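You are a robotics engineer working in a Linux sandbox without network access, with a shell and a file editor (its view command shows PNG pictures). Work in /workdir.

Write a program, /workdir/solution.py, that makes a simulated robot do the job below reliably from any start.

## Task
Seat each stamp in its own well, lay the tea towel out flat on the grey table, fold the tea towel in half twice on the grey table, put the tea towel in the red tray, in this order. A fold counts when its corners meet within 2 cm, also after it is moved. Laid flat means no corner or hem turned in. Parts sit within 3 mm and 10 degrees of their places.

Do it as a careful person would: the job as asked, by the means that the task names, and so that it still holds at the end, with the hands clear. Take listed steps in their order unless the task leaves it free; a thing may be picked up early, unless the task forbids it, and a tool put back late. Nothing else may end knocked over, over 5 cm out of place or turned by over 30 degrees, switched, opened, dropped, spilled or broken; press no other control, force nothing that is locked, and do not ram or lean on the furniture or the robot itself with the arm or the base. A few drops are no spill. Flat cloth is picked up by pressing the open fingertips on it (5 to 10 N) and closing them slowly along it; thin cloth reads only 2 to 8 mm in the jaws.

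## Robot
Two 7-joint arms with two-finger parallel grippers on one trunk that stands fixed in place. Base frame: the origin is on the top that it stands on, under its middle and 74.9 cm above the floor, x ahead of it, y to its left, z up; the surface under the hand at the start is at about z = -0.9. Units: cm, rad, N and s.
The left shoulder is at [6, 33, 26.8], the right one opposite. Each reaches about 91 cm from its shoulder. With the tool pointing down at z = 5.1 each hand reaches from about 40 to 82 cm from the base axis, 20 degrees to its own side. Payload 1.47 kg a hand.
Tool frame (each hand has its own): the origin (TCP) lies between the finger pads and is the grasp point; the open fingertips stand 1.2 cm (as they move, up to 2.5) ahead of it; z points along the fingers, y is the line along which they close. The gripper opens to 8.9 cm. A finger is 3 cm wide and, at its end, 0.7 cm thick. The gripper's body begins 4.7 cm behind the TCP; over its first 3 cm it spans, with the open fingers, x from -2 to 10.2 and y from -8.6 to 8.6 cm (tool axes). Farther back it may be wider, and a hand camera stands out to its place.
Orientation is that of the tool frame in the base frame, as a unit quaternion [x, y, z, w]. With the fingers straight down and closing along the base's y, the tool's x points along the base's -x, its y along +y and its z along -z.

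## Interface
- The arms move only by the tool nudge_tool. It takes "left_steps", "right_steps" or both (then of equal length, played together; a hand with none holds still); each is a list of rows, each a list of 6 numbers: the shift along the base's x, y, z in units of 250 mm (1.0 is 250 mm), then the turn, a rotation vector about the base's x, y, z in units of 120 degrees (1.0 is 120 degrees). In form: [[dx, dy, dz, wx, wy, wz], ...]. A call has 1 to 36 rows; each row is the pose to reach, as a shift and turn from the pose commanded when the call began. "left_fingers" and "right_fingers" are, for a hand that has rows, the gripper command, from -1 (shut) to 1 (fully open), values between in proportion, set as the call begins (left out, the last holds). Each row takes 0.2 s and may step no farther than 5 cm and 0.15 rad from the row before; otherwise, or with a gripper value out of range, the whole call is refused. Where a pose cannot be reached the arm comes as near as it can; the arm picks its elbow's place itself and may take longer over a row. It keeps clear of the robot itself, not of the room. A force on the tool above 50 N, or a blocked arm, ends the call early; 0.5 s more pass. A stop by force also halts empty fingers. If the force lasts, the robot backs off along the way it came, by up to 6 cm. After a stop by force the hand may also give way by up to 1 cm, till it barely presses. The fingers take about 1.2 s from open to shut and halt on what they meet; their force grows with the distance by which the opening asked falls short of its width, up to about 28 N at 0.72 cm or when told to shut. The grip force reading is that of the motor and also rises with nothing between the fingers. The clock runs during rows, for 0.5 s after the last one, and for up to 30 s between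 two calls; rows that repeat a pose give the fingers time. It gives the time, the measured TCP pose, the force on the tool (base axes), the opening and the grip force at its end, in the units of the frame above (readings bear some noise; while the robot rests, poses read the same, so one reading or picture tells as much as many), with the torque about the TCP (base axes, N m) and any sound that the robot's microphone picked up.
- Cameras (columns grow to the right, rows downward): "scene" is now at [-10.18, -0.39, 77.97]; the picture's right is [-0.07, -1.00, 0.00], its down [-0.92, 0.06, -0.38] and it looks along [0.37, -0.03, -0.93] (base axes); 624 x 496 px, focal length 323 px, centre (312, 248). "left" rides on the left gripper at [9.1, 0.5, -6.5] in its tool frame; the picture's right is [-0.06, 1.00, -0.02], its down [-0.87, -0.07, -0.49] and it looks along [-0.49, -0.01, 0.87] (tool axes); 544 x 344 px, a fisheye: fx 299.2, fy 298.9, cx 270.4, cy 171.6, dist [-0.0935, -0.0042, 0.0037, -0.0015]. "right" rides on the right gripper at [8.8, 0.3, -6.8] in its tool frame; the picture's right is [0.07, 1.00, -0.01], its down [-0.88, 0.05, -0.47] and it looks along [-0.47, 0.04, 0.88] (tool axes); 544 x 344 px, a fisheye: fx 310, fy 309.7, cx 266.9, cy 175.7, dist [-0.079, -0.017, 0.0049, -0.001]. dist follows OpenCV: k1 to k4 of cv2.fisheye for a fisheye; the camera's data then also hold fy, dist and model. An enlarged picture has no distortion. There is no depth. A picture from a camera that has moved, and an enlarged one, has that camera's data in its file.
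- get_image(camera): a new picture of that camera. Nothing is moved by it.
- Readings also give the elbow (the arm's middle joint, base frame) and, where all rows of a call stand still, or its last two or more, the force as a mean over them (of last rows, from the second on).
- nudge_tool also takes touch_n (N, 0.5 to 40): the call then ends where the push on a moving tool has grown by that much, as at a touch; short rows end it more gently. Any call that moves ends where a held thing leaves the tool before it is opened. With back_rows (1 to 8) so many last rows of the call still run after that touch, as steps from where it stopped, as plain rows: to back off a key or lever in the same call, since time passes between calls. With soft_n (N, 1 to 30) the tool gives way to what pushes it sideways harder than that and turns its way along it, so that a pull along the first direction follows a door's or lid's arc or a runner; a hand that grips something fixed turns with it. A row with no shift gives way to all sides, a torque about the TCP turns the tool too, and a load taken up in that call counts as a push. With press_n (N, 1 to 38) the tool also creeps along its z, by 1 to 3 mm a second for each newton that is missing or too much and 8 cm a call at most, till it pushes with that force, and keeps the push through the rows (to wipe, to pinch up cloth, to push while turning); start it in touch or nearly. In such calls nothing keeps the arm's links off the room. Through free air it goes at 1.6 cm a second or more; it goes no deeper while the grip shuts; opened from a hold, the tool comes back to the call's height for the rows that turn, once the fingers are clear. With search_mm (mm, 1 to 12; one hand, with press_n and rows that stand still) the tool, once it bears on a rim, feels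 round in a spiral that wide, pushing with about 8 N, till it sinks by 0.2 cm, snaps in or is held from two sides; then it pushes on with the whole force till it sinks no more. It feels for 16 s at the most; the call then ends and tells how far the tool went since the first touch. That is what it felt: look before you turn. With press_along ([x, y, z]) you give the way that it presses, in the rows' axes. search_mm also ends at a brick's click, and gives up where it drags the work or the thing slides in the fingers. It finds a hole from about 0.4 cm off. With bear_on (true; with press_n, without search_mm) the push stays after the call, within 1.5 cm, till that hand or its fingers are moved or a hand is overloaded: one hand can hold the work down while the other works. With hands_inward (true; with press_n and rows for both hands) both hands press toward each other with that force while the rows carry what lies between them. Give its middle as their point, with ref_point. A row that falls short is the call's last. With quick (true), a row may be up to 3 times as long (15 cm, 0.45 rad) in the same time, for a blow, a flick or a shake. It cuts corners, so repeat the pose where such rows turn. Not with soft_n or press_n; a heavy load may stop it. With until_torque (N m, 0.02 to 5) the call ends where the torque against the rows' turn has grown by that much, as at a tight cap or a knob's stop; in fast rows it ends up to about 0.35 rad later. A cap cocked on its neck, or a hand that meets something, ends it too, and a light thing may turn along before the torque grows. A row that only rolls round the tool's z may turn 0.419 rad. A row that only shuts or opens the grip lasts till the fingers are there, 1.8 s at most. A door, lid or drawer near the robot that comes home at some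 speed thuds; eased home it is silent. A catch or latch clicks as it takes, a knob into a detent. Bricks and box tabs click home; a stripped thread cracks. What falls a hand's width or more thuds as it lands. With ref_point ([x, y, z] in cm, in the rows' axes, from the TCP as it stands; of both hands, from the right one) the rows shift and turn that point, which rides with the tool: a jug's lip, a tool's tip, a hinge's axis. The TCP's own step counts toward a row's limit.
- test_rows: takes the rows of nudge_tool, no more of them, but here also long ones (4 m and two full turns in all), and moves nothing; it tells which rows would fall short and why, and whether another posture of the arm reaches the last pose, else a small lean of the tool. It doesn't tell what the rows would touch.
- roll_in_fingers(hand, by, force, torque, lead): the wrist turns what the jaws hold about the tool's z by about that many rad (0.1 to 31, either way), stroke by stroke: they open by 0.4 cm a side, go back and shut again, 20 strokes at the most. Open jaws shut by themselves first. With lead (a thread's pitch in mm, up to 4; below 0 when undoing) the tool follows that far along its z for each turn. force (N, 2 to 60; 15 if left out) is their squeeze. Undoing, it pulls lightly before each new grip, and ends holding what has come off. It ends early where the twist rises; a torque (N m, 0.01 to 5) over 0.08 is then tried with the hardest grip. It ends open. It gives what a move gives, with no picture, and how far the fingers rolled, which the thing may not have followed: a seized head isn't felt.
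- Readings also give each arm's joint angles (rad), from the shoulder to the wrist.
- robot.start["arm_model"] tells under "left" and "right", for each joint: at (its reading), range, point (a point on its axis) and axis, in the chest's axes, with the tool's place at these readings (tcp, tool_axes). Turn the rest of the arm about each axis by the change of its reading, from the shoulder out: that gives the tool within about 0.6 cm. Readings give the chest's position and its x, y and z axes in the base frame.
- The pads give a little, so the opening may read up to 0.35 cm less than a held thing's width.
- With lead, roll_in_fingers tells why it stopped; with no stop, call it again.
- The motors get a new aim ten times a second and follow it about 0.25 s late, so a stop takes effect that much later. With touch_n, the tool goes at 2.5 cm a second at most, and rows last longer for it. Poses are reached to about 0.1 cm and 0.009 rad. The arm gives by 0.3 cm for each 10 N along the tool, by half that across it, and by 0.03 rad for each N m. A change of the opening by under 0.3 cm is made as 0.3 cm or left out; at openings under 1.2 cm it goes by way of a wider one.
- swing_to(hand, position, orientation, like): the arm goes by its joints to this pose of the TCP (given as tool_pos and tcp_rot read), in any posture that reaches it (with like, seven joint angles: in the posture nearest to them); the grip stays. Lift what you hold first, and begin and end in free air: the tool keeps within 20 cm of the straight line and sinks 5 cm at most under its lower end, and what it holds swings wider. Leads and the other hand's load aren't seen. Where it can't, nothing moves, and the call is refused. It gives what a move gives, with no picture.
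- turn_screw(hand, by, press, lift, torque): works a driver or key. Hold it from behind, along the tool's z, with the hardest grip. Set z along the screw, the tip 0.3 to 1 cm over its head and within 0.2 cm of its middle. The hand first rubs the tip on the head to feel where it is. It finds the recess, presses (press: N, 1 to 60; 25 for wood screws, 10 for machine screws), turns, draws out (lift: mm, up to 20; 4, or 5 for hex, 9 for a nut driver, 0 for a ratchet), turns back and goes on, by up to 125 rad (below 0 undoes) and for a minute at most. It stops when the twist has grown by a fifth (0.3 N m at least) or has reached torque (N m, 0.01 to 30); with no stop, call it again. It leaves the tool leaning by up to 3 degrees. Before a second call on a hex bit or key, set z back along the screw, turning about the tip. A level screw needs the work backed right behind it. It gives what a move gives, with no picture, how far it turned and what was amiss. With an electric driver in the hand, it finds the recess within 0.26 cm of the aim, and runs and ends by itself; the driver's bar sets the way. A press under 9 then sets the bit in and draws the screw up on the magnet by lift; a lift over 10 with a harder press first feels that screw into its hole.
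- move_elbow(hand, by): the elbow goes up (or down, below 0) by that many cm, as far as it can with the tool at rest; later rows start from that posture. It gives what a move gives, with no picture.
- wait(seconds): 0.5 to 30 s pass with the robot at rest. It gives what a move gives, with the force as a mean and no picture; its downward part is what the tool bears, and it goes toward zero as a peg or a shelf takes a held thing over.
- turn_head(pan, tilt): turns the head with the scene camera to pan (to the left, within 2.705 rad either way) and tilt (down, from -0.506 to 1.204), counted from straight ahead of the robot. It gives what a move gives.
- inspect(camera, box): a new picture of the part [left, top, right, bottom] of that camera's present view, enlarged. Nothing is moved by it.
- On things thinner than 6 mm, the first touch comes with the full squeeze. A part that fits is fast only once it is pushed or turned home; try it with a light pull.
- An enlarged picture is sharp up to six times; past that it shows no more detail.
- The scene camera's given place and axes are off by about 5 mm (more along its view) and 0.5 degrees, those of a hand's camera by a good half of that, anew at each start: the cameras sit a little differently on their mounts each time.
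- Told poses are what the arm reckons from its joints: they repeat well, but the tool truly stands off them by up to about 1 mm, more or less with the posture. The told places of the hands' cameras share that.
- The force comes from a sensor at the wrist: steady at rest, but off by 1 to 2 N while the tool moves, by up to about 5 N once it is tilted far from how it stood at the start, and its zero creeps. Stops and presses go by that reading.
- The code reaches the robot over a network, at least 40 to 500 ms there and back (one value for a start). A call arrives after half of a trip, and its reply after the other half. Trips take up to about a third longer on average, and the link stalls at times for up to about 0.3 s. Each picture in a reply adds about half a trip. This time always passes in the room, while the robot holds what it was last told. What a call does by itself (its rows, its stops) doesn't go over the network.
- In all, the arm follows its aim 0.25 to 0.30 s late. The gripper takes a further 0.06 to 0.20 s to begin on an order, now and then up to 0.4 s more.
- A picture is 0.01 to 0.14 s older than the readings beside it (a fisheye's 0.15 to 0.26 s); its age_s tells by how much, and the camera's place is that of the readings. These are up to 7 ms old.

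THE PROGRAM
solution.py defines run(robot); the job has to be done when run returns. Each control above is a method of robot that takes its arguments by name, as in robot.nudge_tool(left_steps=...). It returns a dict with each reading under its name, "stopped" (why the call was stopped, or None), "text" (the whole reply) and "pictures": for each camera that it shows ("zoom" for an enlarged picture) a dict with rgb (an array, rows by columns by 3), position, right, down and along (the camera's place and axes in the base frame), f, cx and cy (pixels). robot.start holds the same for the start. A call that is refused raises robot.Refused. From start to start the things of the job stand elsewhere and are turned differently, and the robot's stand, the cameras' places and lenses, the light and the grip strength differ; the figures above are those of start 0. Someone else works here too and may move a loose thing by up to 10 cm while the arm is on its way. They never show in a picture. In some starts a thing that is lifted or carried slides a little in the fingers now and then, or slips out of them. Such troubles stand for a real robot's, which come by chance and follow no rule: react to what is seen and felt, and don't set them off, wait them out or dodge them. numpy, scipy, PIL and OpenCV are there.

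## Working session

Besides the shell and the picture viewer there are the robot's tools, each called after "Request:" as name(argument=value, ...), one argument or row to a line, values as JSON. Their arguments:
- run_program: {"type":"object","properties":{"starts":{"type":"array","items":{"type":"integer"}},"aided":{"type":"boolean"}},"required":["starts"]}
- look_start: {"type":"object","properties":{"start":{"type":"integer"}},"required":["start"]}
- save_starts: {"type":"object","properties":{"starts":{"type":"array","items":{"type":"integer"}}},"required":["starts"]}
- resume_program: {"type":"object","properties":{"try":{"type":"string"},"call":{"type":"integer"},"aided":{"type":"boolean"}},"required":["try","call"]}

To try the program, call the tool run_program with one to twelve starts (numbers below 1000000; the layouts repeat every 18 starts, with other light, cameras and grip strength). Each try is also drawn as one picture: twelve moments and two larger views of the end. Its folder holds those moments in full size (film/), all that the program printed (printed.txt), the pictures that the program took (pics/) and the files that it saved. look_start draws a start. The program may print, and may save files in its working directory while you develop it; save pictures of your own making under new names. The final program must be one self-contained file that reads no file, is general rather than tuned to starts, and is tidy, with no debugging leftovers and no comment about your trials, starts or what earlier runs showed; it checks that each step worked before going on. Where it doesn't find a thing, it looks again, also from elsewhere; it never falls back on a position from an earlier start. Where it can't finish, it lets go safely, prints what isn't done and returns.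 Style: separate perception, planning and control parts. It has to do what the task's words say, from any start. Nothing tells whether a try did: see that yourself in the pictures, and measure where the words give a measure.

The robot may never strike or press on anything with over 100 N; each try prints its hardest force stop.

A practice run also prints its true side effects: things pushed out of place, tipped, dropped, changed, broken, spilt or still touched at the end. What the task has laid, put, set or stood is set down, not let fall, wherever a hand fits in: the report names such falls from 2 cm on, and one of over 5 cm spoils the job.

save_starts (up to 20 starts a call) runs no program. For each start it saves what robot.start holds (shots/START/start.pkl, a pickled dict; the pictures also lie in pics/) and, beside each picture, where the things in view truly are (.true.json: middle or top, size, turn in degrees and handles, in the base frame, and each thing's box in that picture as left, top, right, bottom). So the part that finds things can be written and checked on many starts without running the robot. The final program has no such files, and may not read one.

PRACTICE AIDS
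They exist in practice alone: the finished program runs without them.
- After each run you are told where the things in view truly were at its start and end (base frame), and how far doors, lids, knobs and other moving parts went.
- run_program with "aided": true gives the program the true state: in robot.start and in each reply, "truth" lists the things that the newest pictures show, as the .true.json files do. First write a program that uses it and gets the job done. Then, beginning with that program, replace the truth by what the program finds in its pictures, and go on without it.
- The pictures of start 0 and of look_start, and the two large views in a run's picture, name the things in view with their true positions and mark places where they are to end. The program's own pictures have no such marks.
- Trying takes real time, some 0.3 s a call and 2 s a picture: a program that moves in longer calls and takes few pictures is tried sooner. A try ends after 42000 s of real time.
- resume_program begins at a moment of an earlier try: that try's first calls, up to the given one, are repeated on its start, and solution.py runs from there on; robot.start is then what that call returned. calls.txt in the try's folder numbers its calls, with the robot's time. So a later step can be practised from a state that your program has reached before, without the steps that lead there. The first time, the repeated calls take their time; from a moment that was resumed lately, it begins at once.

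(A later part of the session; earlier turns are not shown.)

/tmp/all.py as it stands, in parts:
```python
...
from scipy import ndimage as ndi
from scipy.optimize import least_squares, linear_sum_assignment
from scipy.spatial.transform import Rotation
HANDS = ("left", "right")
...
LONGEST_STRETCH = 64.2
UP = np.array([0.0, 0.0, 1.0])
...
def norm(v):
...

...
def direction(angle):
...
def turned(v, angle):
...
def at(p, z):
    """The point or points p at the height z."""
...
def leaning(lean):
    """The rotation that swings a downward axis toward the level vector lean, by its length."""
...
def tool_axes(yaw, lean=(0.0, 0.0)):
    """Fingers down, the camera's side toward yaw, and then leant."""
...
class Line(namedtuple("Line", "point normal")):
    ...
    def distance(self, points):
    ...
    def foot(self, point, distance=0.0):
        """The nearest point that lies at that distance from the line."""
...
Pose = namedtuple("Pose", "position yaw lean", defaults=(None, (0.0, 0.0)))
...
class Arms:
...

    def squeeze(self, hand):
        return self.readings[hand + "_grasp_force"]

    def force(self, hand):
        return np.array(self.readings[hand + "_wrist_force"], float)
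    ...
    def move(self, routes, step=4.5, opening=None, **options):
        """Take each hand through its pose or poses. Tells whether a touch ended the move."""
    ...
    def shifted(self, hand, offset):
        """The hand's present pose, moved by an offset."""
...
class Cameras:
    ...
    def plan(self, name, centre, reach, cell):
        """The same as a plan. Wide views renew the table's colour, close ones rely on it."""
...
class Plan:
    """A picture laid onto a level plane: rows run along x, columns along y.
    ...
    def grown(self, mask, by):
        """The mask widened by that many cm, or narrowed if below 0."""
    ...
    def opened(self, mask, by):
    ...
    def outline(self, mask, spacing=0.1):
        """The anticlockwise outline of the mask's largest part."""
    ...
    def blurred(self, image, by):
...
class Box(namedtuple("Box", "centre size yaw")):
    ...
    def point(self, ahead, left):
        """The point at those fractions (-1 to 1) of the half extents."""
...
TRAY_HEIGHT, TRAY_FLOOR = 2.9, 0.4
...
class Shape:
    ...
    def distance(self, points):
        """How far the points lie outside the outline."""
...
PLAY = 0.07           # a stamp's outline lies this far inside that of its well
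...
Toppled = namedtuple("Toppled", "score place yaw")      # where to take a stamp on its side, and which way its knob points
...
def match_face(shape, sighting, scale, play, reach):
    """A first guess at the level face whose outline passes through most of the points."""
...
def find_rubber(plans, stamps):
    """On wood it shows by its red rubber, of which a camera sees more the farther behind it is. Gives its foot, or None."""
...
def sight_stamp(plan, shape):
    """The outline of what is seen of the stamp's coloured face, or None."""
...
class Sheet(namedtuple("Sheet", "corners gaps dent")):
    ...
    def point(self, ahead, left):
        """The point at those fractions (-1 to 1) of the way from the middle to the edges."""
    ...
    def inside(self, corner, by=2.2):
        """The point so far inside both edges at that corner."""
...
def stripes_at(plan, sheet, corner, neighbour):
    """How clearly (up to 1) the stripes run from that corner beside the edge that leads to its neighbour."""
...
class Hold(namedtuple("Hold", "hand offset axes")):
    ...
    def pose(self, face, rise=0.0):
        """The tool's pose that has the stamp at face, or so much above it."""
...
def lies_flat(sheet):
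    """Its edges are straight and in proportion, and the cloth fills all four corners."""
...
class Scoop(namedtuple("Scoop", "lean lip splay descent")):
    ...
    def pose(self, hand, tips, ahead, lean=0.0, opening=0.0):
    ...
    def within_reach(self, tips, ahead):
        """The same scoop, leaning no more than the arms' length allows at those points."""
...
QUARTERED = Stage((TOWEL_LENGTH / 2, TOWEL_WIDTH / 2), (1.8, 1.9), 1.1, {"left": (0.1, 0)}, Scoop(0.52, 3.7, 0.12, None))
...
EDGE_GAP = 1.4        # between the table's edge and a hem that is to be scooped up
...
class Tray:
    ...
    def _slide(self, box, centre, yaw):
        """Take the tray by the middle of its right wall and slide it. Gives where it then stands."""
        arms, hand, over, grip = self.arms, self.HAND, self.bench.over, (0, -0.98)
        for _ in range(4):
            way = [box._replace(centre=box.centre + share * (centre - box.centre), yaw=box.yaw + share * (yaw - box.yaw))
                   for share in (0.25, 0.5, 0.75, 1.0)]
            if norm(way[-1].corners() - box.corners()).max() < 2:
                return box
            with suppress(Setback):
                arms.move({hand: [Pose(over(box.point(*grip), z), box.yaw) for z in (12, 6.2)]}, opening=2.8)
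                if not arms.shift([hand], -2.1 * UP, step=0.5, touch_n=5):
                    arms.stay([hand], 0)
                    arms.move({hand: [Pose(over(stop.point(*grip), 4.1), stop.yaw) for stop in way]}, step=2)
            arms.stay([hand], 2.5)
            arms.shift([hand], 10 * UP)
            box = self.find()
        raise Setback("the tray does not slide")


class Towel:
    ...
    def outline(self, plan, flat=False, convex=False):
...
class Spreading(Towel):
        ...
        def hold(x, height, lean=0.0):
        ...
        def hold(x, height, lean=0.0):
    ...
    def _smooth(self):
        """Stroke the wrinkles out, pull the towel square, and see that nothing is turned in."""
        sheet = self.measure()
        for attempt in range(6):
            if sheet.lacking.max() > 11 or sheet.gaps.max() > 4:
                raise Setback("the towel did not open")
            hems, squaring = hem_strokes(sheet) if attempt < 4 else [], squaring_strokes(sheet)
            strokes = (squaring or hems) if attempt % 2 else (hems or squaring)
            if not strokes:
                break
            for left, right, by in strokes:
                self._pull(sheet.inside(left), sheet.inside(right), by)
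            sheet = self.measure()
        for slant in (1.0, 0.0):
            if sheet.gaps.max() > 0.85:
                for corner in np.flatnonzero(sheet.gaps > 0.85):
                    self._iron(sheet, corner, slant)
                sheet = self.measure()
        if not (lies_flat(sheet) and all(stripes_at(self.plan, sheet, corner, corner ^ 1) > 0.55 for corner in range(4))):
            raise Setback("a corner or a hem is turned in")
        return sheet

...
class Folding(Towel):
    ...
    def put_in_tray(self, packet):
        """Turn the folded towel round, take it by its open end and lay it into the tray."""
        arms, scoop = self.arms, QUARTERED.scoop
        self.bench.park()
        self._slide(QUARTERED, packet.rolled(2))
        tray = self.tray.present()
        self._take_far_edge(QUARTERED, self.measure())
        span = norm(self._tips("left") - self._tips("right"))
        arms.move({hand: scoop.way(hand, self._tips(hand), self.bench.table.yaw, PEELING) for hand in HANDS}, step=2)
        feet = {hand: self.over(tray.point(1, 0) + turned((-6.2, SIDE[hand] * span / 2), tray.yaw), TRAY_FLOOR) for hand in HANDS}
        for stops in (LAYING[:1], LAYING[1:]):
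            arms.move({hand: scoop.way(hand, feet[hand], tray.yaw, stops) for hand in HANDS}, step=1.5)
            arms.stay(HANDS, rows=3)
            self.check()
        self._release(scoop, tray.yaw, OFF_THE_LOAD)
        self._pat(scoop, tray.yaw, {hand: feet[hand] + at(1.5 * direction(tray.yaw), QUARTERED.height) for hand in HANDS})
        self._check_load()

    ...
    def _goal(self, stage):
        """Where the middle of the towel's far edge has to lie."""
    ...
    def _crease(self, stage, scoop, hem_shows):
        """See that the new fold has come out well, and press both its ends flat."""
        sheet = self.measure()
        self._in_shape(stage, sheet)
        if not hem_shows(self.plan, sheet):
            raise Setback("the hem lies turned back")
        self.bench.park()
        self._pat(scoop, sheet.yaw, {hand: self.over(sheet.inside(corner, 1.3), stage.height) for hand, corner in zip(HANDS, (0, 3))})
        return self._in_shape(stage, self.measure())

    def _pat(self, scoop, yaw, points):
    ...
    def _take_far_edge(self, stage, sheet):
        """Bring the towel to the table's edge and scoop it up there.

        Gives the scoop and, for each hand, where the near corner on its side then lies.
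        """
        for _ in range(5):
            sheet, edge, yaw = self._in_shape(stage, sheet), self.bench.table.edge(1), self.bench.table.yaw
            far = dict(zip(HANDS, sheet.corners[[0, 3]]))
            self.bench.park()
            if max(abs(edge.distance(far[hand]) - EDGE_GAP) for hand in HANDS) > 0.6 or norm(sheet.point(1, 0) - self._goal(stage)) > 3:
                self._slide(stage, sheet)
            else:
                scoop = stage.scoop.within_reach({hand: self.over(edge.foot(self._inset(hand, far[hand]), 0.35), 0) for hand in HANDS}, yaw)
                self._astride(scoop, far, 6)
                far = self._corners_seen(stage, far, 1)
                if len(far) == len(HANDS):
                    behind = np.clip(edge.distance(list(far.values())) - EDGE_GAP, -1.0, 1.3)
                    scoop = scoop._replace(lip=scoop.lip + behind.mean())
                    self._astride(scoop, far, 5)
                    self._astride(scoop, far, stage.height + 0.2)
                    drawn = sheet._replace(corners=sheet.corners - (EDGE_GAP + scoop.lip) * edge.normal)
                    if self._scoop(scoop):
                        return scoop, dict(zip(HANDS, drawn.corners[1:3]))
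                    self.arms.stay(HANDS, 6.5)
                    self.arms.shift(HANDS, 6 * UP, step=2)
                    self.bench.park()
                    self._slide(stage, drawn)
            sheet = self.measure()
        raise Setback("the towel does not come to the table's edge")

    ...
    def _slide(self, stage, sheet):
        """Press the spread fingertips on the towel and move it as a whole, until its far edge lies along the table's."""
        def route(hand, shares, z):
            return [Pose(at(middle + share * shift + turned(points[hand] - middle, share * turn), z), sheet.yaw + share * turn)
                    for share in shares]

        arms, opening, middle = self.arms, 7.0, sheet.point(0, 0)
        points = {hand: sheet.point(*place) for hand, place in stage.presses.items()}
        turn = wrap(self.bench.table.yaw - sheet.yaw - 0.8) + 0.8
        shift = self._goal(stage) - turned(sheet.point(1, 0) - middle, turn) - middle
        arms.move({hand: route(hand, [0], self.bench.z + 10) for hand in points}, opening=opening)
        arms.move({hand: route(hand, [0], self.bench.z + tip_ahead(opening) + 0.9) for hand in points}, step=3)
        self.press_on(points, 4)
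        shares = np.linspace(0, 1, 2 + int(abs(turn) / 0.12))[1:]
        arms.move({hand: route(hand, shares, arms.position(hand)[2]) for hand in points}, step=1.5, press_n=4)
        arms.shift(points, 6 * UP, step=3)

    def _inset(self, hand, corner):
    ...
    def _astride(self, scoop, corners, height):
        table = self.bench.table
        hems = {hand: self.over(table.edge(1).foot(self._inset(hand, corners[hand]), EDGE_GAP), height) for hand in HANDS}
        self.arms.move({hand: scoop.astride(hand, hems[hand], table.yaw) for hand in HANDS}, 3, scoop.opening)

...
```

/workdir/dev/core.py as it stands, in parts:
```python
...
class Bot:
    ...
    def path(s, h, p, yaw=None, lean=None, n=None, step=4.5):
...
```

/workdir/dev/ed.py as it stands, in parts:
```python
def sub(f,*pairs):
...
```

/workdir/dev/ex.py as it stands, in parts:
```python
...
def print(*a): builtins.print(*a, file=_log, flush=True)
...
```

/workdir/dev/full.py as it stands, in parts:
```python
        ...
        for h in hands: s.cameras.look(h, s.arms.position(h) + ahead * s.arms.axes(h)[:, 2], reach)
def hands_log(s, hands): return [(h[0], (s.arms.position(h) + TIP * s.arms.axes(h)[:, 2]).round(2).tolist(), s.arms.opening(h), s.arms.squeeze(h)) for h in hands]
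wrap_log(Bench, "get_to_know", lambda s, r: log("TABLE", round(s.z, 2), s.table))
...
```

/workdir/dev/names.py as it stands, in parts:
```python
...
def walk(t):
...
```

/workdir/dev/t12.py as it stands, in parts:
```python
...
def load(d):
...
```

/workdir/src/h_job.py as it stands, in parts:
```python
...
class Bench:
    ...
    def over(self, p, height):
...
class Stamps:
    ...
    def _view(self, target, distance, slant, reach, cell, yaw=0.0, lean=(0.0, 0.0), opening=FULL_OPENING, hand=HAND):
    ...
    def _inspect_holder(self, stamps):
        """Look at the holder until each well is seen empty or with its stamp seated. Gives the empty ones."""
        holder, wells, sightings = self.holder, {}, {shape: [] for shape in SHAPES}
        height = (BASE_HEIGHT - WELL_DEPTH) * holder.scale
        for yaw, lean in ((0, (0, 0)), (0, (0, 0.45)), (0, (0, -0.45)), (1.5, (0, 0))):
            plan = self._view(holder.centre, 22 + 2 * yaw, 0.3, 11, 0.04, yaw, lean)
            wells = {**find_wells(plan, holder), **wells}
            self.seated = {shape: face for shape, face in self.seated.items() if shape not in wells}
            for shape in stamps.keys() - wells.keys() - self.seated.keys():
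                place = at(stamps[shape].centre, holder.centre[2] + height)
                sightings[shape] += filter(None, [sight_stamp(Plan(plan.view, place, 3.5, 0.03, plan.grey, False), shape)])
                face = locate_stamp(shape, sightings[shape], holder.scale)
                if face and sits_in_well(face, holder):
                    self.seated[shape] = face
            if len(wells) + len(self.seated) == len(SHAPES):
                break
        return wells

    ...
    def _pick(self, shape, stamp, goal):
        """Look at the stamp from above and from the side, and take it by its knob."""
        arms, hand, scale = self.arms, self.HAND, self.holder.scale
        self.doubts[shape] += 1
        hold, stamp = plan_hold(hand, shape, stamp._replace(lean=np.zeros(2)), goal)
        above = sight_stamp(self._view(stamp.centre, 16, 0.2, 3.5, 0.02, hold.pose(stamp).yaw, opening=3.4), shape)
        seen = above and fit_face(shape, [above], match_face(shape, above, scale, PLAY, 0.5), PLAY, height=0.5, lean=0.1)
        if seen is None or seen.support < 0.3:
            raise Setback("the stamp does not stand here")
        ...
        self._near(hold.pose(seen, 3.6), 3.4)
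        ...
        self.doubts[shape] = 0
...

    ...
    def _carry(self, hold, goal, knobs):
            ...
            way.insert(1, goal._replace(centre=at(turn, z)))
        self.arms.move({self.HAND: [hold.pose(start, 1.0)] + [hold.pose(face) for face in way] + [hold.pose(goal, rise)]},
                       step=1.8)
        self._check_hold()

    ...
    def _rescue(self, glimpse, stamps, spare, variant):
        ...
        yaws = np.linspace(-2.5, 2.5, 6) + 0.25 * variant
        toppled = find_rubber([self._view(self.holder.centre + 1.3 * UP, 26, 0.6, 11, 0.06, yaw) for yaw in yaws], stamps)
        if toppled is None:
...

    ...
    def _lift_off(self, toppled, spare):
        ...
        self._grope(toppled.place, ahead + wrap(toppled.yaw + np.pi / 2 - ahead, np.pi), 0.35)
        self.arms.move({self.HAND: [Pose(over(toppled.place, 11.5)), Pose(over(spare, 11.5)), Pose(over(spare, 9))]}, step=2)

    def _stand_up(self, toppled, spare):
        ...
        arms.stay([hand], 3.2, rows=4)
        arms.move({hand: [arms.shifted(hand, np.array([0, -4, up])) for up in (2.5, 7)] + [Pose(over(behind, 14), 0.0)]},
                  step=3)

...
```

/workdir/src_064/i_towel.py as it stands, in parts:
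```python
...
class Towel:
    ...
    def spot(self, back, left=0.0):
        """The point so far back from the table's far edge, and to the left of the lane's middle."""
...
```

```bash
cd /workdir; cat src/d_towel.py src/g_plan.py
```

```text
# ======================================================================================
# Perception: the towel
# ======================================================================================

TOWEL_LENGTH, TOWEL_WIDTH = 43.0, 31.0
HEM = 1.6             # from a short edge to the nearer of its two stripes


def towel_mask(plan, allowed, tray, convex):
    """The cream cloth with its coloured print, told from the grey by tint and brightness."""
    walls = tray_mask(plan) | (tray.depth(plan.xy) > -2) & (plan.red > 0.3)
    red_glow = plan.grown(walls, 6) | (tray.depth(plan.xy) > -6)
    allowed = allowed & plan.seen & ~plan.grown(walls, 0.45)
    cream = plan.opened(allowed & (plan.yellow > 0.04) & (plan.yellow < 0.25) & (np.abs(plan.red) < 0.1), 0.4)
    tint = np.hypot(np.where(plan.yellow > 0, plan.yellow, 0.4 * plan.yellow), 0.6 * plan.red)
    marks = (plan.light > 110) & (plan.grown(allowed, -0.5) & (tint > 0.2) | plan.grown(allowed, -1.5) & cream & ~red_glow)
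    printed = allowed & printed_area(plan, marks, convex)
    bright = np.log(plan.rgb.mean(-1) + 4)
    table, white = even_patches(plan, allowed & (tint < 0.045), bright, printed)
    bare = plan.closed(allowed & (tint < 0.025) & ~white, plan.cell) & ~plan.grown(cream | printed, 2.5)

    def spread(image):
        small = cv2.resize(image.astype(np.float32), None, fx=plan.cell, fy=plan.cell, interpolation=cv2.INTER_AREA)
        return cv2.GaussianBlur(small, (0, 0), 5)

    usual = bright[bare].mean() if bare.any() else bright.max()
    ground = cv2.resize((spread(bright * bare) + 1e-4 * usual) / (spread(bare) + 1e-4), bright.shape[::-1])
    score = tint / 0.045 + np.clip((bright - ground - 0.04) / 0.12, -0.3, 0.75) + 0.5 * (white | plan.glare & ~table)
    score[printed & (plan.glare | (bright > ground + 0.12))] = 2
    fingers = bright < ground - 1.0
    mask = plan.closed(plan.opened(allowed & ~fingers & (score > 1 + 0.45 * red_glow), plan.cell), 0.25)
    return ndi.binary_fill_holes(largest(mask & plan.grown(plan.opened(mask, 0.45), 0.4), printed))


def printed_area(plan, marks, convex):
    """Where the towel must be even if glare hides it: between its figures, and a hem's width beside its stripes."""
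    red = marks & (plan.red > 0.25)
    slope = np.gradient(plan.blurred(red, 0.15))
    twice = (slope[0] + 1j * slope[1]) ** 2
    grain = (plan.blurred(twice.real, 0.7) + 1j * plan.blurred(twice.imag, 0.7)) / (plan.blurred(abs(twice), 0.7) + 1e-9)
    stripes = red & (abs(grain) > 0.6) & ~plan.grown(plan.opened(red, 0.5), 0.5)
    stripes &= np.any(plan.parts(plan.grown(stripes, 0.6), 9), 0)
    cloth = marks.copy()
    for by in np.linspace(-HEM, HEM, 9):
        cells = np.argwhere(stripes) + np.int32(np.rint(by / plan.cell * direction(np.angle(grain[stripes]) / 2)))
        cloth[tuple(np.clip(cells, 0, np.array(cloth.shape) - 1).T)] = True
    cloth &= largest(plan.grown(cloth, 2.5), cloth)
    return hull(cloth) if convex else plan.closed(cloth, 4)


def even_patches(plan, pale, bright, printed):
    """Of the even patches without tint: the table, and those where strong light has bleached the cloth."""
    even = pale & (ndi.gaussian_gradient_magnitude(bright, 0.15 / plan.cell) < 0.1 * plan.cell)
    labels = ndi.label(even)[0]

    def areas(mask):
        return np.bincount(labels.ravel(), mask.ravel())[labels] * plan.cell ** 2

    table = even & (areas(~plan.grown(printed, 3)) > 5)
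    return plan.grown(table, 0.3), plan.grown(even & ~table & (areas(bright < np.log(200)) < 0.1 * areas(even)), 0.3)


class Corner(namedtuple("Corner", "tip short long score")):
    """A point of the towel's outline, the ways along its two hems, and how true a corner it is."""

    @property
    def true(self):
        return self.score > 0.75

    @property
    def outward(self):
        return -unit(self.short + self.long)

    @property
    def hand(self):
        """The hand on whose side it lies once its long hem is the one nearest to the robot."""
        return "left" if cross(self.short, self.long) < 0 else "right"

    def suited_to(self, hand):
        """The same tip, with its hems taken so that it lies on that hand's side."""
        return self if self.hand == hand else Corner(self.tip, self.long, self.short, 0.0)


def stripe_score(plan, tip, short, long):
    """Likeness (up to 1) to the two red stripes that run beside a short hem."""
    depth, along = np.arange(0.4, 4.9, 0.1), np.arange(0.4, 2.5, 0.3)[:, None]
    red = np.clip(plan.sample(plan.red, tip + short * along[..., None] + long * depth[:, None]), 0, 0.6)
    red, best = red - red.mean(), 0.0
    for first in np.arange(1.35, 3.0, 0.1):
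        for scale in (0.85, 1.0):
            for slope in (-0.2, -0.1, 0.0, 0.1, 0.2):
                x = (depth - first - slope * (along - 0.8)) / scale
                model = np.exp(-(x / 0.27) ** 2) + np.exp(-((x - 1.17) / 0.27) ** 2)
                best = max(best, (model * red).mean() / model.std() / (red.std() + 0.01))
    return best


def find_corners(plan, outline):
    ahead, behind = np.roll(outline, -30, 0) - outline, np.roll(outline, 30, 0) - outline
    angle = np.arctan2(cross(ahead, behind), (ahead * behind).sum(1)) % (2 * np.pi)
    angle = ndi.uniform_filter1d(angle, 11, mode="wrap")
    corners = []
    for i in np.flatnonzero((angle == ndi.minimum_filter1d(angle, 41, mode="wrap")) & (angle < 2.35)):
        tip, hems = outline[i], []
        for way in (1, -1):
            points = outline[(i + way * np.arange(11, 42)) % len(outline)]
            middle = points.mean(0)
            along = np.linalg.svd(points - middle)[2][0]
            hems.append((middle, along * np.sign(along @ (middle - tip))))
        sharp = meeting(*hems, tip)
        tip = sharp if norm(sharp - tip) < 2 else tip
        either = [Corner(tip, a, b, stripe_score(plan, tip, a, b)) for (_, a), (_, b) in (hems, hems[::-1])]
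        corners.append(max(either, key=lambda c: c.score))
    return corners


def seen_again(corner, plan, outline):
    """The corner as a closer picture shows it, or None if the towel is no longer there."""
    near = [seen for seen in find_corners(plan, outline)
            if norm(seen.tip - corner.tip) < 5 and seen.outward @ corner.outward > 0.6]
    if near:
        seen = max(near, key=lambda seen: seen.score - 0.1 * norm(seen.tip - corner.tip))
        return seen.suited_to(corner.hand)._replace(score=corner.score)
    nearest = outline[norm(outline - corner.tip).argmin()]
    return corner._replace(tip=nearest) if norm(nearest - corner.tip) < 4.5 else None


class Sheet(namedtuple("Sheet", "corners gaps dent")):
    """The towel lying flat or folded.

    corners are where its straightened edges meet: far left, near left, near right, far right.
    gaps tell how far the cloth stays short of each, dent how far an edge stays behind its line.
    """

    def point(self, ahead, left):
        """The point at those fractions (-1 to 1) of the way from the middle to the edges."""
        weights = [(1 + ahead * a) * (1 + left * b) / 4 for a, b in ((1, 1), (-1, 1), (-1, -1), (1, -1))]
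        return weights @ self.corners

    @property
    def sides(self):
        """The lengths of the left, near, right and far edge."""
        return norm(self.corners - np.roll(self.corners, -1, 0))

    @property
    def yaw(self):
        """The heading at right angles to the far edge."""
        return heading(self.corners[0] - self.corners[3]) - np.pi / 2

    def rolled(self, quarters):
        """The same sheet, with another edge counted as the far one."""
        return Sheet(np.roll(self.corners, quarters, 0), np.roll(self.gaps, quarters), self.dent)

    def inside(self, corner, by=2.2):
        """The point so far inside both edges at that corner."""
        here = self.corners[corner]
        return here + (by + 0.5 * self.gaps[corner]) * unit(self.corners[[corner - 1, corner - 3]] - here).sum(0)

    @property
    def lacking(self):
        """By how much each edge is shorter than that of the flat towel."""
        return np.tile((TOWEL_WIDTH, TOWEL_LENGTH), 2) - self.sides

    @property
    def size(self):
        return self.sides.reshape(2, 2).mean(0)

    @property
    def skew(self):
        """By how much the diagonal from the far left corner is the longer one."""
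        return norm(self.corners[0] - self.corners[2]) - norm(self.corners[1] - self.corners[3])


def fit_sheet(outline):
    corners = Box.around(outline).corners()
    for _ in range(2):
        marks = [norm(outline - corner).argmin() for corner in corners]
        lines, dent = [], 0.0
        for first, last in zip(marks, np.roll(marks, -1)):
            points = outline[(first + np.int32(np.linspace(0.1, 0.9, 100) * ((last - first) % len(outline)))) % len(outline)]
            along, middle = cv2.fitLine(points.astype(np.float32), cv2.DIST_HUBER, 0.3, 0.01, 0.001).reshape(2, 2)
            lines.append((middle, along))
            dent = max(dent, cross(along * np.sign(along @ (points[-1] - points[0])), points - middle).max())
        corners = np.array([meeting(lines[i - 1], lines[i], corners[i]) for i in range(4)])
    return Sheet(corners, norm(outline - corners[:, None]).min(1), dent)


def print_row_shows(plan, sheet):
    """Whether the row of figures beside the near long hem is in view all along; a hem that is turned back hides it."""
    row = np.linspace(sheet.inside(1, 4.3), sheet.inside(2, 4.3), 300)
    return plan.sample(np.hypot(plan.yellow - 0.12, plan.red) > 0.2, row).reshape(3, -1).mean(1).min() > 0.1


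def stripes_at(plan, sheet, corner, neighbour):
    """How clearly (up to 1) the stripes run from that corner beside the edge that leads to its neighbour."""
    tip = sheet.corners[corner]
    short, long = unit(sheet.corners[[neighbour, neighbour - 2]] - tip)
    return max(stripe_score(plan, tip + 1.5 * short + behind * long, short, long) for behind in (-0.3, 0.8))


def stripes_show(plan, sheet):
    """Whether the top layer's stripes run beside the near edge at the near left corner."""
    return stripes_at(plan, sheet, 1, 2) > 0.7


def corner_near(outline, expected, normals):
    """The corner between the edges that face those two ways, or None if there is none near expected."""
    places = (outline - expected) @ normals.T
    corner = max(places[norm(places) < 4.5], key=np.sum, default=np.zeros(2)).copy()
    for axis in (0, 1, 0, 1):
        edge = (np.abs(places[:, 1 - axis] - corner[1 - axis] + 1.5) < 0.8) & (np.abs(places[:, axis] - corner[axis]) < 2.2)
        if edge.sum() < 4:
            return None
        corner[axis] = np.percentile(places[edge, axis], 60)
    return expected + corner @ normals if norm(corner) < 4 else None


def meeting(one, other, otherwise):
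    """Where two lines, each a point and a direction, cross if they do so clearly."""
    (p, u), (q, v) = one, other
    return p + u * cross(q - p, v) / cross(u, v) if abs(cross(u, v)) > 0.3 else otherwise


def loose_end(outline, tip):
    """A point of the outline where the towel can be taken, be it a corner or not."""
    inward = unit(outline[norm(outline - tip) < 6].mean(0) - tip)
    return Corner(tip, turned(inward, 0.7), turned(inward, -0.7), 0.0)


def first_corner(outline, corners, tried):
    """The corner to begin with, or else the heap's nearest end.

    Best is one whose short hem lies free, within easy reach and away from the place that was tried last.
    """
    def worth(corner):
        hem = corner.tip + np.outer(np.arange(4, 25, 4), corner.short)
        free = norm(outline - hem[:, None]).min(1).max() < 3
        far = norm(reach_lean(corner.hand, at(corner.tip, 0)))
        return min(corner.score, 0.88) + 0.08 * free + 0.003 * norm(corner.tip - tried) - far

    return max((corner for corner in corners if corner.true), key=worth,
               default=loose_end(outline, outline[outline[:, 0].argmin()]))


def far_end(outline, corners, toward, hand, held):
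    """The corner diagonally across from the one in the hand, or else the end that lies farthest in that direction."""
    tips = [corner.tip for corner in corners if corner.true and corner.hand == hand
            and norm(corner.tip - held) > 25 and unit(corner.tip - held) @ corner.outward > 0.6]
    return loose_end(outline, max(tips or outline, key=lambda tip: (min(norm(tip - held), 22), tip @ toward)))


def partner(outline, corners, hand, held):
    """The tip of the fanned-out towel that shares its long hem with the corner in the hand, or None."""
    def fits(corner, least=24):
        way = held - corner.tip
        return least < norm(way) < TOWEL_LENGTH and way[0] > 8 and unit(way) @ corner.long > 0.6

    other = OTHER[hand]
    corners = [corner.suited_to(other) for corner in corners if corner.hand == other or not corner.true]
    outermost = loose_end(outline, outline[np.argmin(outline @ (2, SIDE[hand]))]).suited_to(other)
    best = max(filter(fits, corners), key=lambda corner: (corner.true, -corner.tip[0]),
               default=outermost if fits(outermost, 28) else None)
    return best and best._replace(score=1.0)


def corner_grip(corner):
    """Where to pinch and with what yaw: at a true corner the fingers close along the long hem."""
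    if not corner.true:
        return corner.tip - 3.3 * corner.outward, heading(-corner.outward)
    inward = turned(corner.long, SIDE[corner.hand] * np.pi / 2)
    return corner.tip + 3.1 * corner.long + 1.7 * inward, heading(inward)


def hem_strokes(sheet):
    """For each hem that is not straight yet: the corners for the left and the right hand, and how far to pull."""
    hems = ((1, 0), (1, 2), (3, 2), (0, 3))
    return [(*hems[i], 0.5 + sheet.lacking[i] / 2) for i in np.argsort(sheet.lacking) if sheet.lacking[i] > 1.0]


def squaring_strokes(sheet):
    """The pull along the shorter diagonal, if the towel lies askew."""
    diagonal = (1, 3) if sheet.skew > 0 else (0, 2)
    return [(*diagonal, 0.4 + 0.32 * abs(sheet.skew))] if abs(sheet.skew) > 0.9 else []


def lies_flat(sheet):
    """Its edges are straight and in proportion, and the cloth fills all four corners."""
    scale = sheet.size[1] / TOWEL_LENGTH
    misfit = np.abs(sheet.sides - scale * np.tile((TOWEL_WIDTH, TOWEL_LENGTH), 2)).max()
    return 0.93 < scale < 1.1 and misfit < 1.8 and sheet.gaps.max() < 1.3 and sheet.dent < 1.5


class Scoop(namedtuple("Scoop", "lean lip splay descent")):
    """How the fingers take a hem at the table's edge.

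    The hand leans outward, so that its far finger reaches under the hem, and lip cm of cloth come to
    stand between the pads. Hands that are close together stand back to back and splay apart.
    In a fold the hem comes down at the slope descent: steeper, it draws the fold too far; flatter, it drags the towel.
    """

    @property
    def opening(self):
        return (self.lip + 2.5) / np.cos(self.lean)

    def axes(self, hand, ahead, lean):
        """The fingers close along the heading ahead; leant, the far one reaches lower."""
        inward = ahead - SIDE[hand] * np.pi / 2
        return leaning(-lean * direction(ahead)) @ tool_axes(inward + np.pi * (self.splay > 0), self.splay * direction(inward))

    def pose(self, hand, tips, ahead, lean=0.0, opening=0.0):
        axes = self.axes(hand, ahead, lean)
        return exact_pose(hand, tips - tip_ahead(opening) * axes[:, 2], axes)

    def within_reach(self, tips, ahead):
        """The same scoop, leaning no more than the arms' length allows at those points."""
        for lean in np.linspace(self.lean, 0.3, 25):
            if all(arm_stretch(hand, tips[hand], self.axes(hand, ahead, lean)[:, 2]) < LONGEST_STRETCH for hand in tips):
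                break
        return self._replace(lean=lean)

    def astride(self, hand, hem, ahead):
        """The pose with the near fingertip on the cloth behind that point of the hem."""
        half = self.opening / 2
        to_middle = at((half * np.cos(self.lean) - self.lip) * direction(ahead), -half * np.sin(self.lean))
        return self.pose(hand, hem + to_middle, ahead, self.lean, self.opening)

    def folding_arc(self, hand, start, goal, ahead):
        """The way of the held hem over the fold."""
        poses = []
        for angle in np.linspace(0, np.pi, 13)[1:]:
            left = (1 + np.cos(angle)) / 2
            tips = goal + left * (start - goal) + min(0.36 * np.sin(angle), self.descent * left) * norm(goal - start) * UP
            poses.append(self.pose(hand, tips, ahead, self.lean * max(0.0, 1 - angle)))
        return poses

    def way(self, hand, origin, ahead, stops, opening=0.0):
        """Poses for stops that each tell how far ahead of origin, how far above it, and the lean."""
        return [self.pose(hand, origin + at(forward * direction(ahead), up), ahead, lean, opening) for forward, up, lean in stops]


class Stage(namedtuple("Stage", "size slack height presses scoop")):
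    """How the towel lies at the table's edge when flat, folded once or folded twice.

    size is its depth and breadth, slack by how much a poor fold may enlarge them, and height that of
    its top layer. presses tell where the hands slide it, in fractions of the half extents.
    """

    def facing(self, sheet, ahead=0.6):
        """The sheet with the edge that is to be taken as its far one, or None if it is out of shape."""
        def fits(one):
            excess = one.sides - np.tile(self.size, 2)
            return (excess > -2.5).all() and (excess < np.tile(self.slack, 2)).all() and one.gaps.max() < 2.6

        return max(filter(fits, map(sheet.rolled, range(4))), key=lambda one: np.cos(one.yaw - ahead), default=None)


FLAT = Stage((TOWEL_WIDTH, TOWEL_LENGTH), (3, 3), 0.3, {"left": (0.85, 0.76), "right": (0.85, -0.76)}, Scoop(0.45, 2.2, 0.0, 1.6))
HALVED = Stage((TOWEL_LENGTH, TOWEL_WIDTH / 2), (2.6, 1.5), 0.6, {"left": (0.78, 0), "right": (-0.78, 0)}, Scoop(0.48, 2.4, 0.12, 0.95))
QUARTERED = Stage((TOWEL_LENGTH / 2, TOWEL_WIDTH / 2), (1.8, 1.9), 1.1, {"left": (0.1, 0)}, Scoop(0.52, 3.7, 0.12, None))

PEELING = ((-1, 5, 0.35), (-4, 11, 0.3), (-9, 16, 0.25), (-14, 20, 0.2), (-16, 25, 0.2))
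LAYING = ((-18, 25, 0.3), (-18, 21, 0.3), (-16, 18, 0.3), (-10, 14, 0.3), (-5, 9, 0.3), (-1.5, 4, 0.25), (0, 1.6, 0.25))
OFF_THE_FOLD = ((-1.6, 0.7, 0.15), (-4.5, 1.1, 0.25), (-4.5, 5.0, 0.15))
OFF_THE_LOAD = ((1.6, 1.1, -0.2), (5.8, 1.2, -0.2), (5.8, 5.4, -0.2))
```

```bash
cd /workdir; for n in 43 151 157 174 190 194 222; do sed -n "$((n-1)),$((n+1))p" src/c_stamps.py; echo ..; done; sed -n 78,82p src/f_plan.py
```

```text
Sighting = namedtuple("Sighting", "camera points")
Toppled = namedtuple("Toppled", "score place yaw")      # where to take a stamp on its side, and which way its knob points

..
    """The towel's print has the stamps' colours, but cream around it."""
    cream = plan.opened(allowed & plan.seen & (plan.yellow > 0.05) & (plan.yellow < 0.22) & (np.abs(plan.red) < 0.08), 0.25)
    cloth = plan.opened(ndi.binary_fill_holes(plan.closed(cream, 3.0)), 1.5)
..
def clear_of_stamps(plan, allowed, stamps):
    return np.all([allowed] + [norm(plan.xy - plan.view.slide(face.centre, plan.z)[:2]) > 2.5 for face in stamps.values()], 0)

..
            if sighting:
                face = fit_face(shape, [sighting], match_face(shape, sighting, scale, PLAY, 0.8), PLAY, lean=0.1, scale=0.03)
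                if face.support > 0.28 and np.mean(face.misses(shape, sighting, PLAY) > 0.4) < 0.3:
..
    i, *cell = np.unravel_index(np.argmax(scores), np.shape(scores))
    return Toppled(np.max(scores), plan.xy[tuple(cell)] + 0.7 * direction(yaws[i]), yaws[i]) if np.max(scores) > 1.7 else None

..
def find_rubber(plans, stamps):
    """On wood it shows by its red rubber, of which a camera sees more the farther behind it is. Gives its foot, or None."""
    areas, middles = [], []
..
    mask = plan.seen & ((colours - backdrop) @ unit(own - backdrop) > 0.4 * norm(own - backdrop))
    mask &= np.any([norm(colours - gloss * own) < (0.09 + 0.11 * norm(own)) * gloss ** 2 for gloss in (1.0, 0.85, 0.72)], 0)
    parts = plan.parts(plan.opened(plan.closed(mask, 0.03), 0.05), 0.25)
..

def awkwardness(shape, stamps, wells, holder):
    """Ranks the stamps, in failed tries: fallen ones first, then those that can be carried low, near wells before far ones."""
    if shape not in stamps or over_holder(stamps[shape], holder):
        return -4.0
```

```bash
cd /workdir; cat src/*.py > /tmp/before.py; python3 - <<'E'
import sys; sys.path.insert(0,'dev')
from ed import sub
sub('src/c_stamps.py',
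'      # where to take a stamp on its side, and which way its knob points','      # where to take a stamp on its side, and its knob\'s heading',
'''    cream = plan.opened(allowed & plan.seen & (plan.yellow > 0.05) & (plan.yellow < 0.22) & (np.abs(plan.red) < 0.08), 0.25)''',
'''    cream = plan.opened(allowed & plan.seen & (plan.yellow > 0.05) & (plan.yellow < 0.22)
                        & (np.abs(plan.red) < 0.08), 0.25)''',
'''[:2]) > 2.5 for face in stamps.values()], 0)''','''[:2]) > 2.5
                               for face in stamps.values()], 0)''',
'''match_face(shape, sighting, scale, PLAY, 0.8), PLAY, lean=0.1, scale=0.03)''','''match_face(shape, sighting, scale, PLAY, 0.8), PLAY,
                                lean=0.1, scale=0.03)''',
'''    return Toppled(np.max(scores), plan.xy[tuple(cell)] + 0.7 * direction(yaws[i]), yaws[i]) if np.max(scores) > 1.7 else None''',
'''    best = Toppled(np.max(scores), plan.xy[tuple(cell)] + 0.7 * direction(yaws[i]), yaws[i])
    return best if best.score > 1.7 else None''',
'''    """On wood it shows by its red rubber, of which a camera sees more the farther behind it is. Gives its foot, or None."""''',
'''    """The foot of a stamp that lies toppled on wood, or None.

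    It shows by its red rubber, of which a camera sees more the farther behind the stamp it is.
    """''',
'''* gloss ** 2 for gloss in (1.0, 0.85, 0.72)], 0)''','''* gloss ** 2
                    for gloss in (1.0, 0.85, 0.72)], 0)''')
sub('src/f_plan.py','"""Ranks the stamps, in failed tries: fallen ones first, then those that can be carried low, near wells before far ones."""',
'"""Ranks the stamps, in failed tries: fallen ones first, then those that can be carried low, near wells first."""')
sub('src/d_towel.py',
'''(tint > 0.2) | plan.grown(allowed, -1.5) & cream & ~red_glow)''','''(tint > 0.2)
                                  | plan.grown(allowed, -1.5) & cream & ~red_glow)''',
'''    grain = (plan.blurred(twice.real, 0.7) + 1j * plan.blurred(twice.imag, 0.7)) / (plan.blurred(abs(twice), 0.7) + 1e-9)''',
'''    grain = ((plan.blurred(twice.real, 0.7) + 1j * plan.blurred(twice.imag, 0.7))
             / (plan.blurred(abs(twice), 0.7) + 1e-9))''',
'''            points = outline[(first + np.int32(np.linspace(0.1, 0.9, 100) * ((last - first) % len(outline)))) % len(outline)]''',
'''            steps = np.int32(np.linspace(0.1, 0.9, 100) * ((last - first) % len(outline)))
            points = outline[(first + steps) % len(outline)]''',
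'''        edge = (np.abs(places[:, 1 - axis] - corner[1 - axis] + 1.5) < 0.8) & (np.abs(places[:, axis] - corner[axis]) < 2.2)''',
'''        offsets = places - corner
        edge = (np.abs(offsets[:, 1 - axis] + 1.5) < 0.8) & (np.abs(offsets[:, axis]) < 2.2)''')
sub('src/g_plan.py',
'''        return leaning(-lean * direction(ahead)) @ tool_axes(inward + np.pi * (self.splay > 0), self.splay * direction(inward))''',
'''        upright = tool_axes(inward + np.pi * (self.splay > 0), self.splay * direction(inward))
        return leaning(-lean * direction(ahead)) @ upright''',
'''< LONGEST_STRETCH for hand in tips):''','''< LONGEST_STRETCH
                   for hand in tips):''',
'''            tips = goal + left * (start - goal) + min(0.36 * np.sin(angle), self.descent * left) * norm(goal - start) * UP''',
'''            height = min(0.36 * np.sin(angle), self.descent * left) * norm(goal - start)
            tips = goal + left * (start - goal) + height * UP''',
'''ahead, lean, opening) for forward, up, lean in stops]''','''ahead, lean, opening)
                for forward, up, lean in stops]''',
'''(3, 3), 0.3, {"left"''','''(3, 3), 0.3,
             {"left"''',
'''(2.6, 1.5), 0.6, {"left"''','''(2.6, 1.5), 0.6,
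               {"left"''',
'''(1.8, 1.9), 1.1, {"left"''','''(1.8, 1.9), 1.1,
                  {"left"''')
sub('src/h_job.py',
'''                sightings[shape] += filter(None, [sight_stamp(Plan(plan.view, place, 3.5, 0.03, plan.grey, False), shape)])''',
'''                detail = Plan(plan.view, place, 3.5, 0.03, plan.grey, False)
                sightings[shape] += filter(None, [sight_stamp(detail, shape)])''',
'''scale, PLAY, 0.5), PLAY, height=0.5, lean=0.1)''','''scale, PLAY, 0.5), PLAY,
                                  height=0.5, lean=0.1)''',
'''        self.arms.move({self.HAND: [hold.pose(start, 1.0)] + [hold.pose(face) for face in way] + [hold.pose(goal, rise)]},
                       step=1.8)''',
'''        poses = [hold.pose(start, 1.0)] + [hold.pose(face) for face in way] + [hold.pose(goal, rise)]
        self.arms.move({self.HAND: poses}, step=1.8)''',
'''        toppled = find_rubber([self._view(self.holder.centre + 1.3 * UP, 26, 0.6, 11, 0.06, yaw) for yaw in yaws], stamps)''',
'''        plans = [self._view(self.holder.centre + 1.3 * UP, 26, 0.6, 11, 0.06, yaw) for yaw in yaws]
        toppled = find_rubber(plans, stamps)''',
'''        self.arms.move({self.HAND: [Pose(over(toppled.place, 11.5)), Pose(over(spare, 11.5)), Pose(over(spare, 9))]}, step=2)''',
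'''        way = [Pose(over(toppled.place, 11.5)), Pose(over(spare, 11.5)), Pose(over(spare, 9))]
        self.arms.move({self.HAND: way}, step=2)''',
'''        arms.move({hand: [arms.shifted(hand, np.array([0, -4, up])) for up in (2.5, 7)] + [Pose(over(behind, 14), 0.0)]},
                  step=3)''',
'''        away = [arms.shifted(hand, np.array([0, -4, up])) for up in (2.5, 7)]
        arms.move({hand: away + [Pose(over(behind, 14), 0.0)]}, step=3)''')
sub('src/i_towel.py',
'''            way = [box._replace(centre=box.centre + share * (centre - box.centre), yaw=box.yaw + share * (yaw - box.yaw))
                   for share in (0.25, 0.5, 0.75, 1.0)]''',
'''            way = [box._replace(centre=box.centre + share * (centre - box.centre),
                                yaw=box.yaw + share * (yaw - box.yaw)) for share in (0.25, 0.5, 0.75, 1.0)]''',
'''        if not (lies_flat(sheet) and all(stripes_at(self.plan, sheet, corner, corner ^ 1) > 0.55 for corner in range(4))):''',
'''        hems_show = all(stripes_at(self.plan, sheet, corner, corner ^ 1) > 0.55 for corner in range(4))
        if not (lies_flat(sheet) and hems_show):''',
'''tray.yaw), TRAY_FLOOR) for hand in HANDS}''','''tray.yaw), TRAY_FLOOR)
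                for hand in HANDS}''',
'''        self._pat(scoop, tray.yaw, {hand: feet[hand] + at(1.5 * direction(tray.yaw), QUARTERED.height) for hand in HANDS})''',
'''        hems = {hand: feet[hand] + at(1.5 * direction(tray.yaw), QUARTERED.height) for hand in HANDS}
        self._pat(scoop, tray.yaw, hems)''',
'''        self._pat(scoop, sheet.yaw, {hand: self.over(sheet.inside(corner, 1.3), stage.height) for hand, corner in zip(HANDS, (0, 3))})''',
'''        ends = {hand: self.over(sheet.inside(corner, 1.3), stage.height) for hand, corner in zip(HANDS, (0, 3))}
        self._pat(scoop, sheet.yaw, ends)''',
'''            if max(abs(edge.distance(far[hand]) - EDGE_GAP) for hand in HANDS) > 0.6 or norm(sheet.point(1, 0) - self._goal(stage)) > 3:''',
'''            off_edge = max(abs(edge.distance(far[hand]) - EDGE_GAP) for hand in HANDS)
            if off_edge > 0.6 or norm(sheet.point(1, 0) - self._goal(stage)) > 3:''',
'''                scoop = stage.scoop.within_reach({hand: self.over(edge.foot(self._inset(hand, far[hand]), 0.35), 0) for hand in HANDS}, yaw)''',
'''                tips = {hand: self.over(edge.foot(self._inset(hand, far[hand]), 0.35), 0) for hand in HANDS}
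                scoop = stage.scoop.within_reach(tips, yaw)''',
'''"""Press the spread fingertips on the towel and move it as a whole, until its far edge lies along the table's."""''',
'''"""Press the spread fingertips on the towel and slide it, until its far edge lies along the table's."""''',
'''            return [Pose(at(middle + share * shift + turned(points[hand] - middle, share * turn), z), sheet.yaw + share * turn)
                    for share in shares]''',
'''            return [Pose(at(middle + share * shift + turned(points[hand] - middle, share * turn), z),
                         sheet.yaw + share * turn) for share in shares]''',
'''EDGE_GAP), height) for hand in HANDS}''','''EDGE_GAP), height)
                for hand in HANDS}''')
E
cat src/*.py > /tmp/all.py; awk 'length>120' /tmp/all.py | wc -l
cat > dev/lint.py <<'E'
"""unused / undefined names of the whole program"""
import ast,builtins,glob,re,collections
s=''.join(open(f).read() for f in sorted(glob.glob('src/*.py')));t=ast.parse(s)
used=collections.Counter(n.id for n in ast.walk(t) if isinstance(n,ast.Name) and isinstance(n.ctx,ast.Load))+collections.Counter(n.attr for n in ast.walk(t) if isinstance(n,ast.Attribute) and isinstance(n.ctx,ast.Load))
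defs={n.name for n in ast.walk(t) if isinstance(n,(ast.FunctionDef,ast.ClassDef))}|{n.id for n in ast.walk(t) if isinstance(n,ast.Name) and isinstance(n.ctx,ast.Store)}|{n.attr for n in ast.walk(t) if isinstance(n,ast.Attribute) and isinstance(n.ctx,ast.Store)}|{(a.asname or a.name) for n in ast.walk(t) if isinstance(n,(ast.Import,ast.ImportFrom)) for a in n.names}
print('unused',sorted(d for d in defs if not used[d]))
for f in ast.walk(t):
    if isinstance(f,ast.FunctionDef):
        L={n.id for n in ast.walk(f) if isinstance(n,ast.Name) and isinstance(n.ctx,ast.Load)}
        S={n.id for n in ast.walk(f) if isinstance(n,ast.Name) and isinstance(n.ctx,ast.Store)}|{a.arg for a in f.args.args}
        u=S-L-{'self','_'}
        if u: print(f.name,u)
args={a.arg for n in ast.walk(t) if isinstance(n,ast.arguments) for a in n.args+n.kwonlyargs+[x for x in (n.vararg,n.kwarg) if x]}
print('undefined',{n.id for n in ast.walk(t) if isinstance(n,ast.Name)}-defs-args-set(dir(builtins)))
print('long',sum(len(l)>120 for l in s.split('\n')),'lines',s.count('\n'))
E
python3 dev/lint.py; diff <(python3 -c "import ast;print(ast.unparse(ast.parse(open('/tmp/before.py').read())))") <(python3 -c "import ast;print(ast.unparse(ast.parse(open('/tmp/all.py').read())))") | grep -c '^[<>]'
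```

```text
1
unused ['_', '__init__', 'linear_sum_assignment', 'squeeze']
undefined {'refusal', 'trouble'}
long 1 lines 2278
54
```

```bash
cd /workdir; grep -n "linear_sum\|squeeze" src/*.py | cut -c1-140; awk 'length>120' /tmp/all.py; python3 - <<'E'
import sys; sys.path.insert(0,'dev')
from ed import sub
sub('src/a_base.py','least_squares, linear_sum_assignment','least_squares','''    def squeeze(self, hand):
        return self.readings[hand + "_grasp_force"]

''','')
sub('dev/full.py','s.arms.squeeze(h)','s.arms.readings[h + "_grasp_force"]')
E
diff <(python3 -c "import ast;print(ast.unparse(ast.parse(open('/tmp/before.py').read())))") <(python3 -c "import ast;print(ast.unparse(ast.parse(open('/tmp/all.py').read())))") | grep '^>' | cut -c1-150; cat dev/b.sh
```

```text
src/a_base.py:13:from scipy.optimize import least_squares, linear_sum_assignment
src/a_base.py:216:    def squeeze(self, hand):
                self.arms.move({"left": [Pose(self.over(point, 42)) for point in (self.tray.load.centre, self.spot(22))]}, 3)
>     best = Toppled(np.max(scores), plan.xy[tuple(cell)] + 0.7 * direction(yaws[i]), yaws[i])
>     return best if best.score > 1.7 else None
>     """The foot of a stamp that lies toppled on wood, or None.
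> 
>     It shows by its red rubber, of which a camera sees more the farther behind the stamp it is.
>     """
>             steps = np.int32(np.linspace(0.1, 0.9, 100) * ((last - first) % len(outline)))
>             points = outline[(first + steps) % len(outline)]
>         offsets = places - corner
>         edge = (np.abs(offsets[:, 1 - axis] + 1.5) < 0.8) & (np.abs(offsets[:, axis]) < 2.2)
>     """Ranks the stamps, in failed tries: fallen ones first, then those that can be carried low, near wells first."""
>         upright = tool_axes(inward + np.pi * (self.splay > 0), self.splay * direction(inward))
>         return leaning(-lean * direction(ahead)) @ upright
>             height = min(0.36 * np.sin(angle), self.descent * left) * norm(goal - start)
>             tips = goal + left * (start - goal) + height * UP
>                 detail = Plan(plan.view, place, 3.5, 0.03, plan.grey, False)
>                 sightings[shape] += filter(None, [sight_stamp(detail, shape)])
>         poses = [hold.pose(start, 1.0)] + [hold.pose(face) for face in way] + [hold.pose(goal, rise)]
>         self.arms.move({self.HAND: poses}, step=1.8)
>         plans = [self._view(self.holder.centre + 1.3 * UP, 26, 0.6, 11, 0.06, yaw) for yaw in yaws]
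>         toppled = find_rubber(plans, stamps)
>         way = [Pose(over(toppled.place, 11.5)), Pose(over(spare, 11.5)), Pose(over(spare, 9))]
>         self.arms.move({self.HAND: way}, step=2)
>         away = [arms.shifted(hand, np.array([0, -4, up])) for up in (2.5, 7)]
>         arms.move({hand: away + [Pose(over(behind, 14), 0.0)]}, step=3)
>         hems_show = all((stripes_at(self.plan, sheet, corner, corner ^ 1) > 0.55 for corner in range(4)))
>         if not (lies_flat(sheet) and hems_show):
>         hems = {hand: feet[hand] + at(1.5 * direction(tray.yaw), QUARTERED.height) for hand in HANDS}
>         self._pat(scoop, tray.yaw, hems)
>         ends = {hand: self.over(sheet.inside(corner, 1.3), stage.height) for hand, corner in zip(HANDS, (0, 3))}
>         self._pat(scoop, sheet.yaw, ends)
>             off_edge = max((abs(edge.distance(far[hand]) - EDGE_GAP) for hand in HANDS))
>             if off_edge > 0.6 or norm(sheet.point(1, 0) - self._goal(stage)) > 3:
>                 tips = {hand: self.over(edge.foot(self._inset(hand, far[hand]), 0.35), 0) for hand in HANDS}
>                 scoop = stage.scoop.within_reach(tips, yaw)
>         """Press the spread fingertips on the towel and slide it, until its far edge lies along the table's."""
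cd /workdir; cat src/*.py dev/dbg.py "$@" > solution.py && python3 dev/names.py solution.py; date
```

```bash
cd /workdir; python3 - <<'E'
import sys; sys.path.insert(0,'dev')
from ed import sub
sub('src/i_towel.py','''                self.arms.move({"left": [Pose(self.over(point, 42)) for point in (self.tray.load.centre, self.spot(22))]}, 3)''',
'''                way = [Pose(self.over(point, 42)) for point in (self.tray.load.centre, self.spot(22))]
                self.arms.move({"left": way}, 3)''')
E
python3 dev/lint.py; rm -rf src_065; cp -r src src_065; sh dev/b.sh dev/full.py dev/e23.py
```

```text
unused ['_', '__init__']
undefined {'refusal', 'trouble'}
long 0 lines 2276
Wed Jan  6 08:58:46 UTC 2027
```

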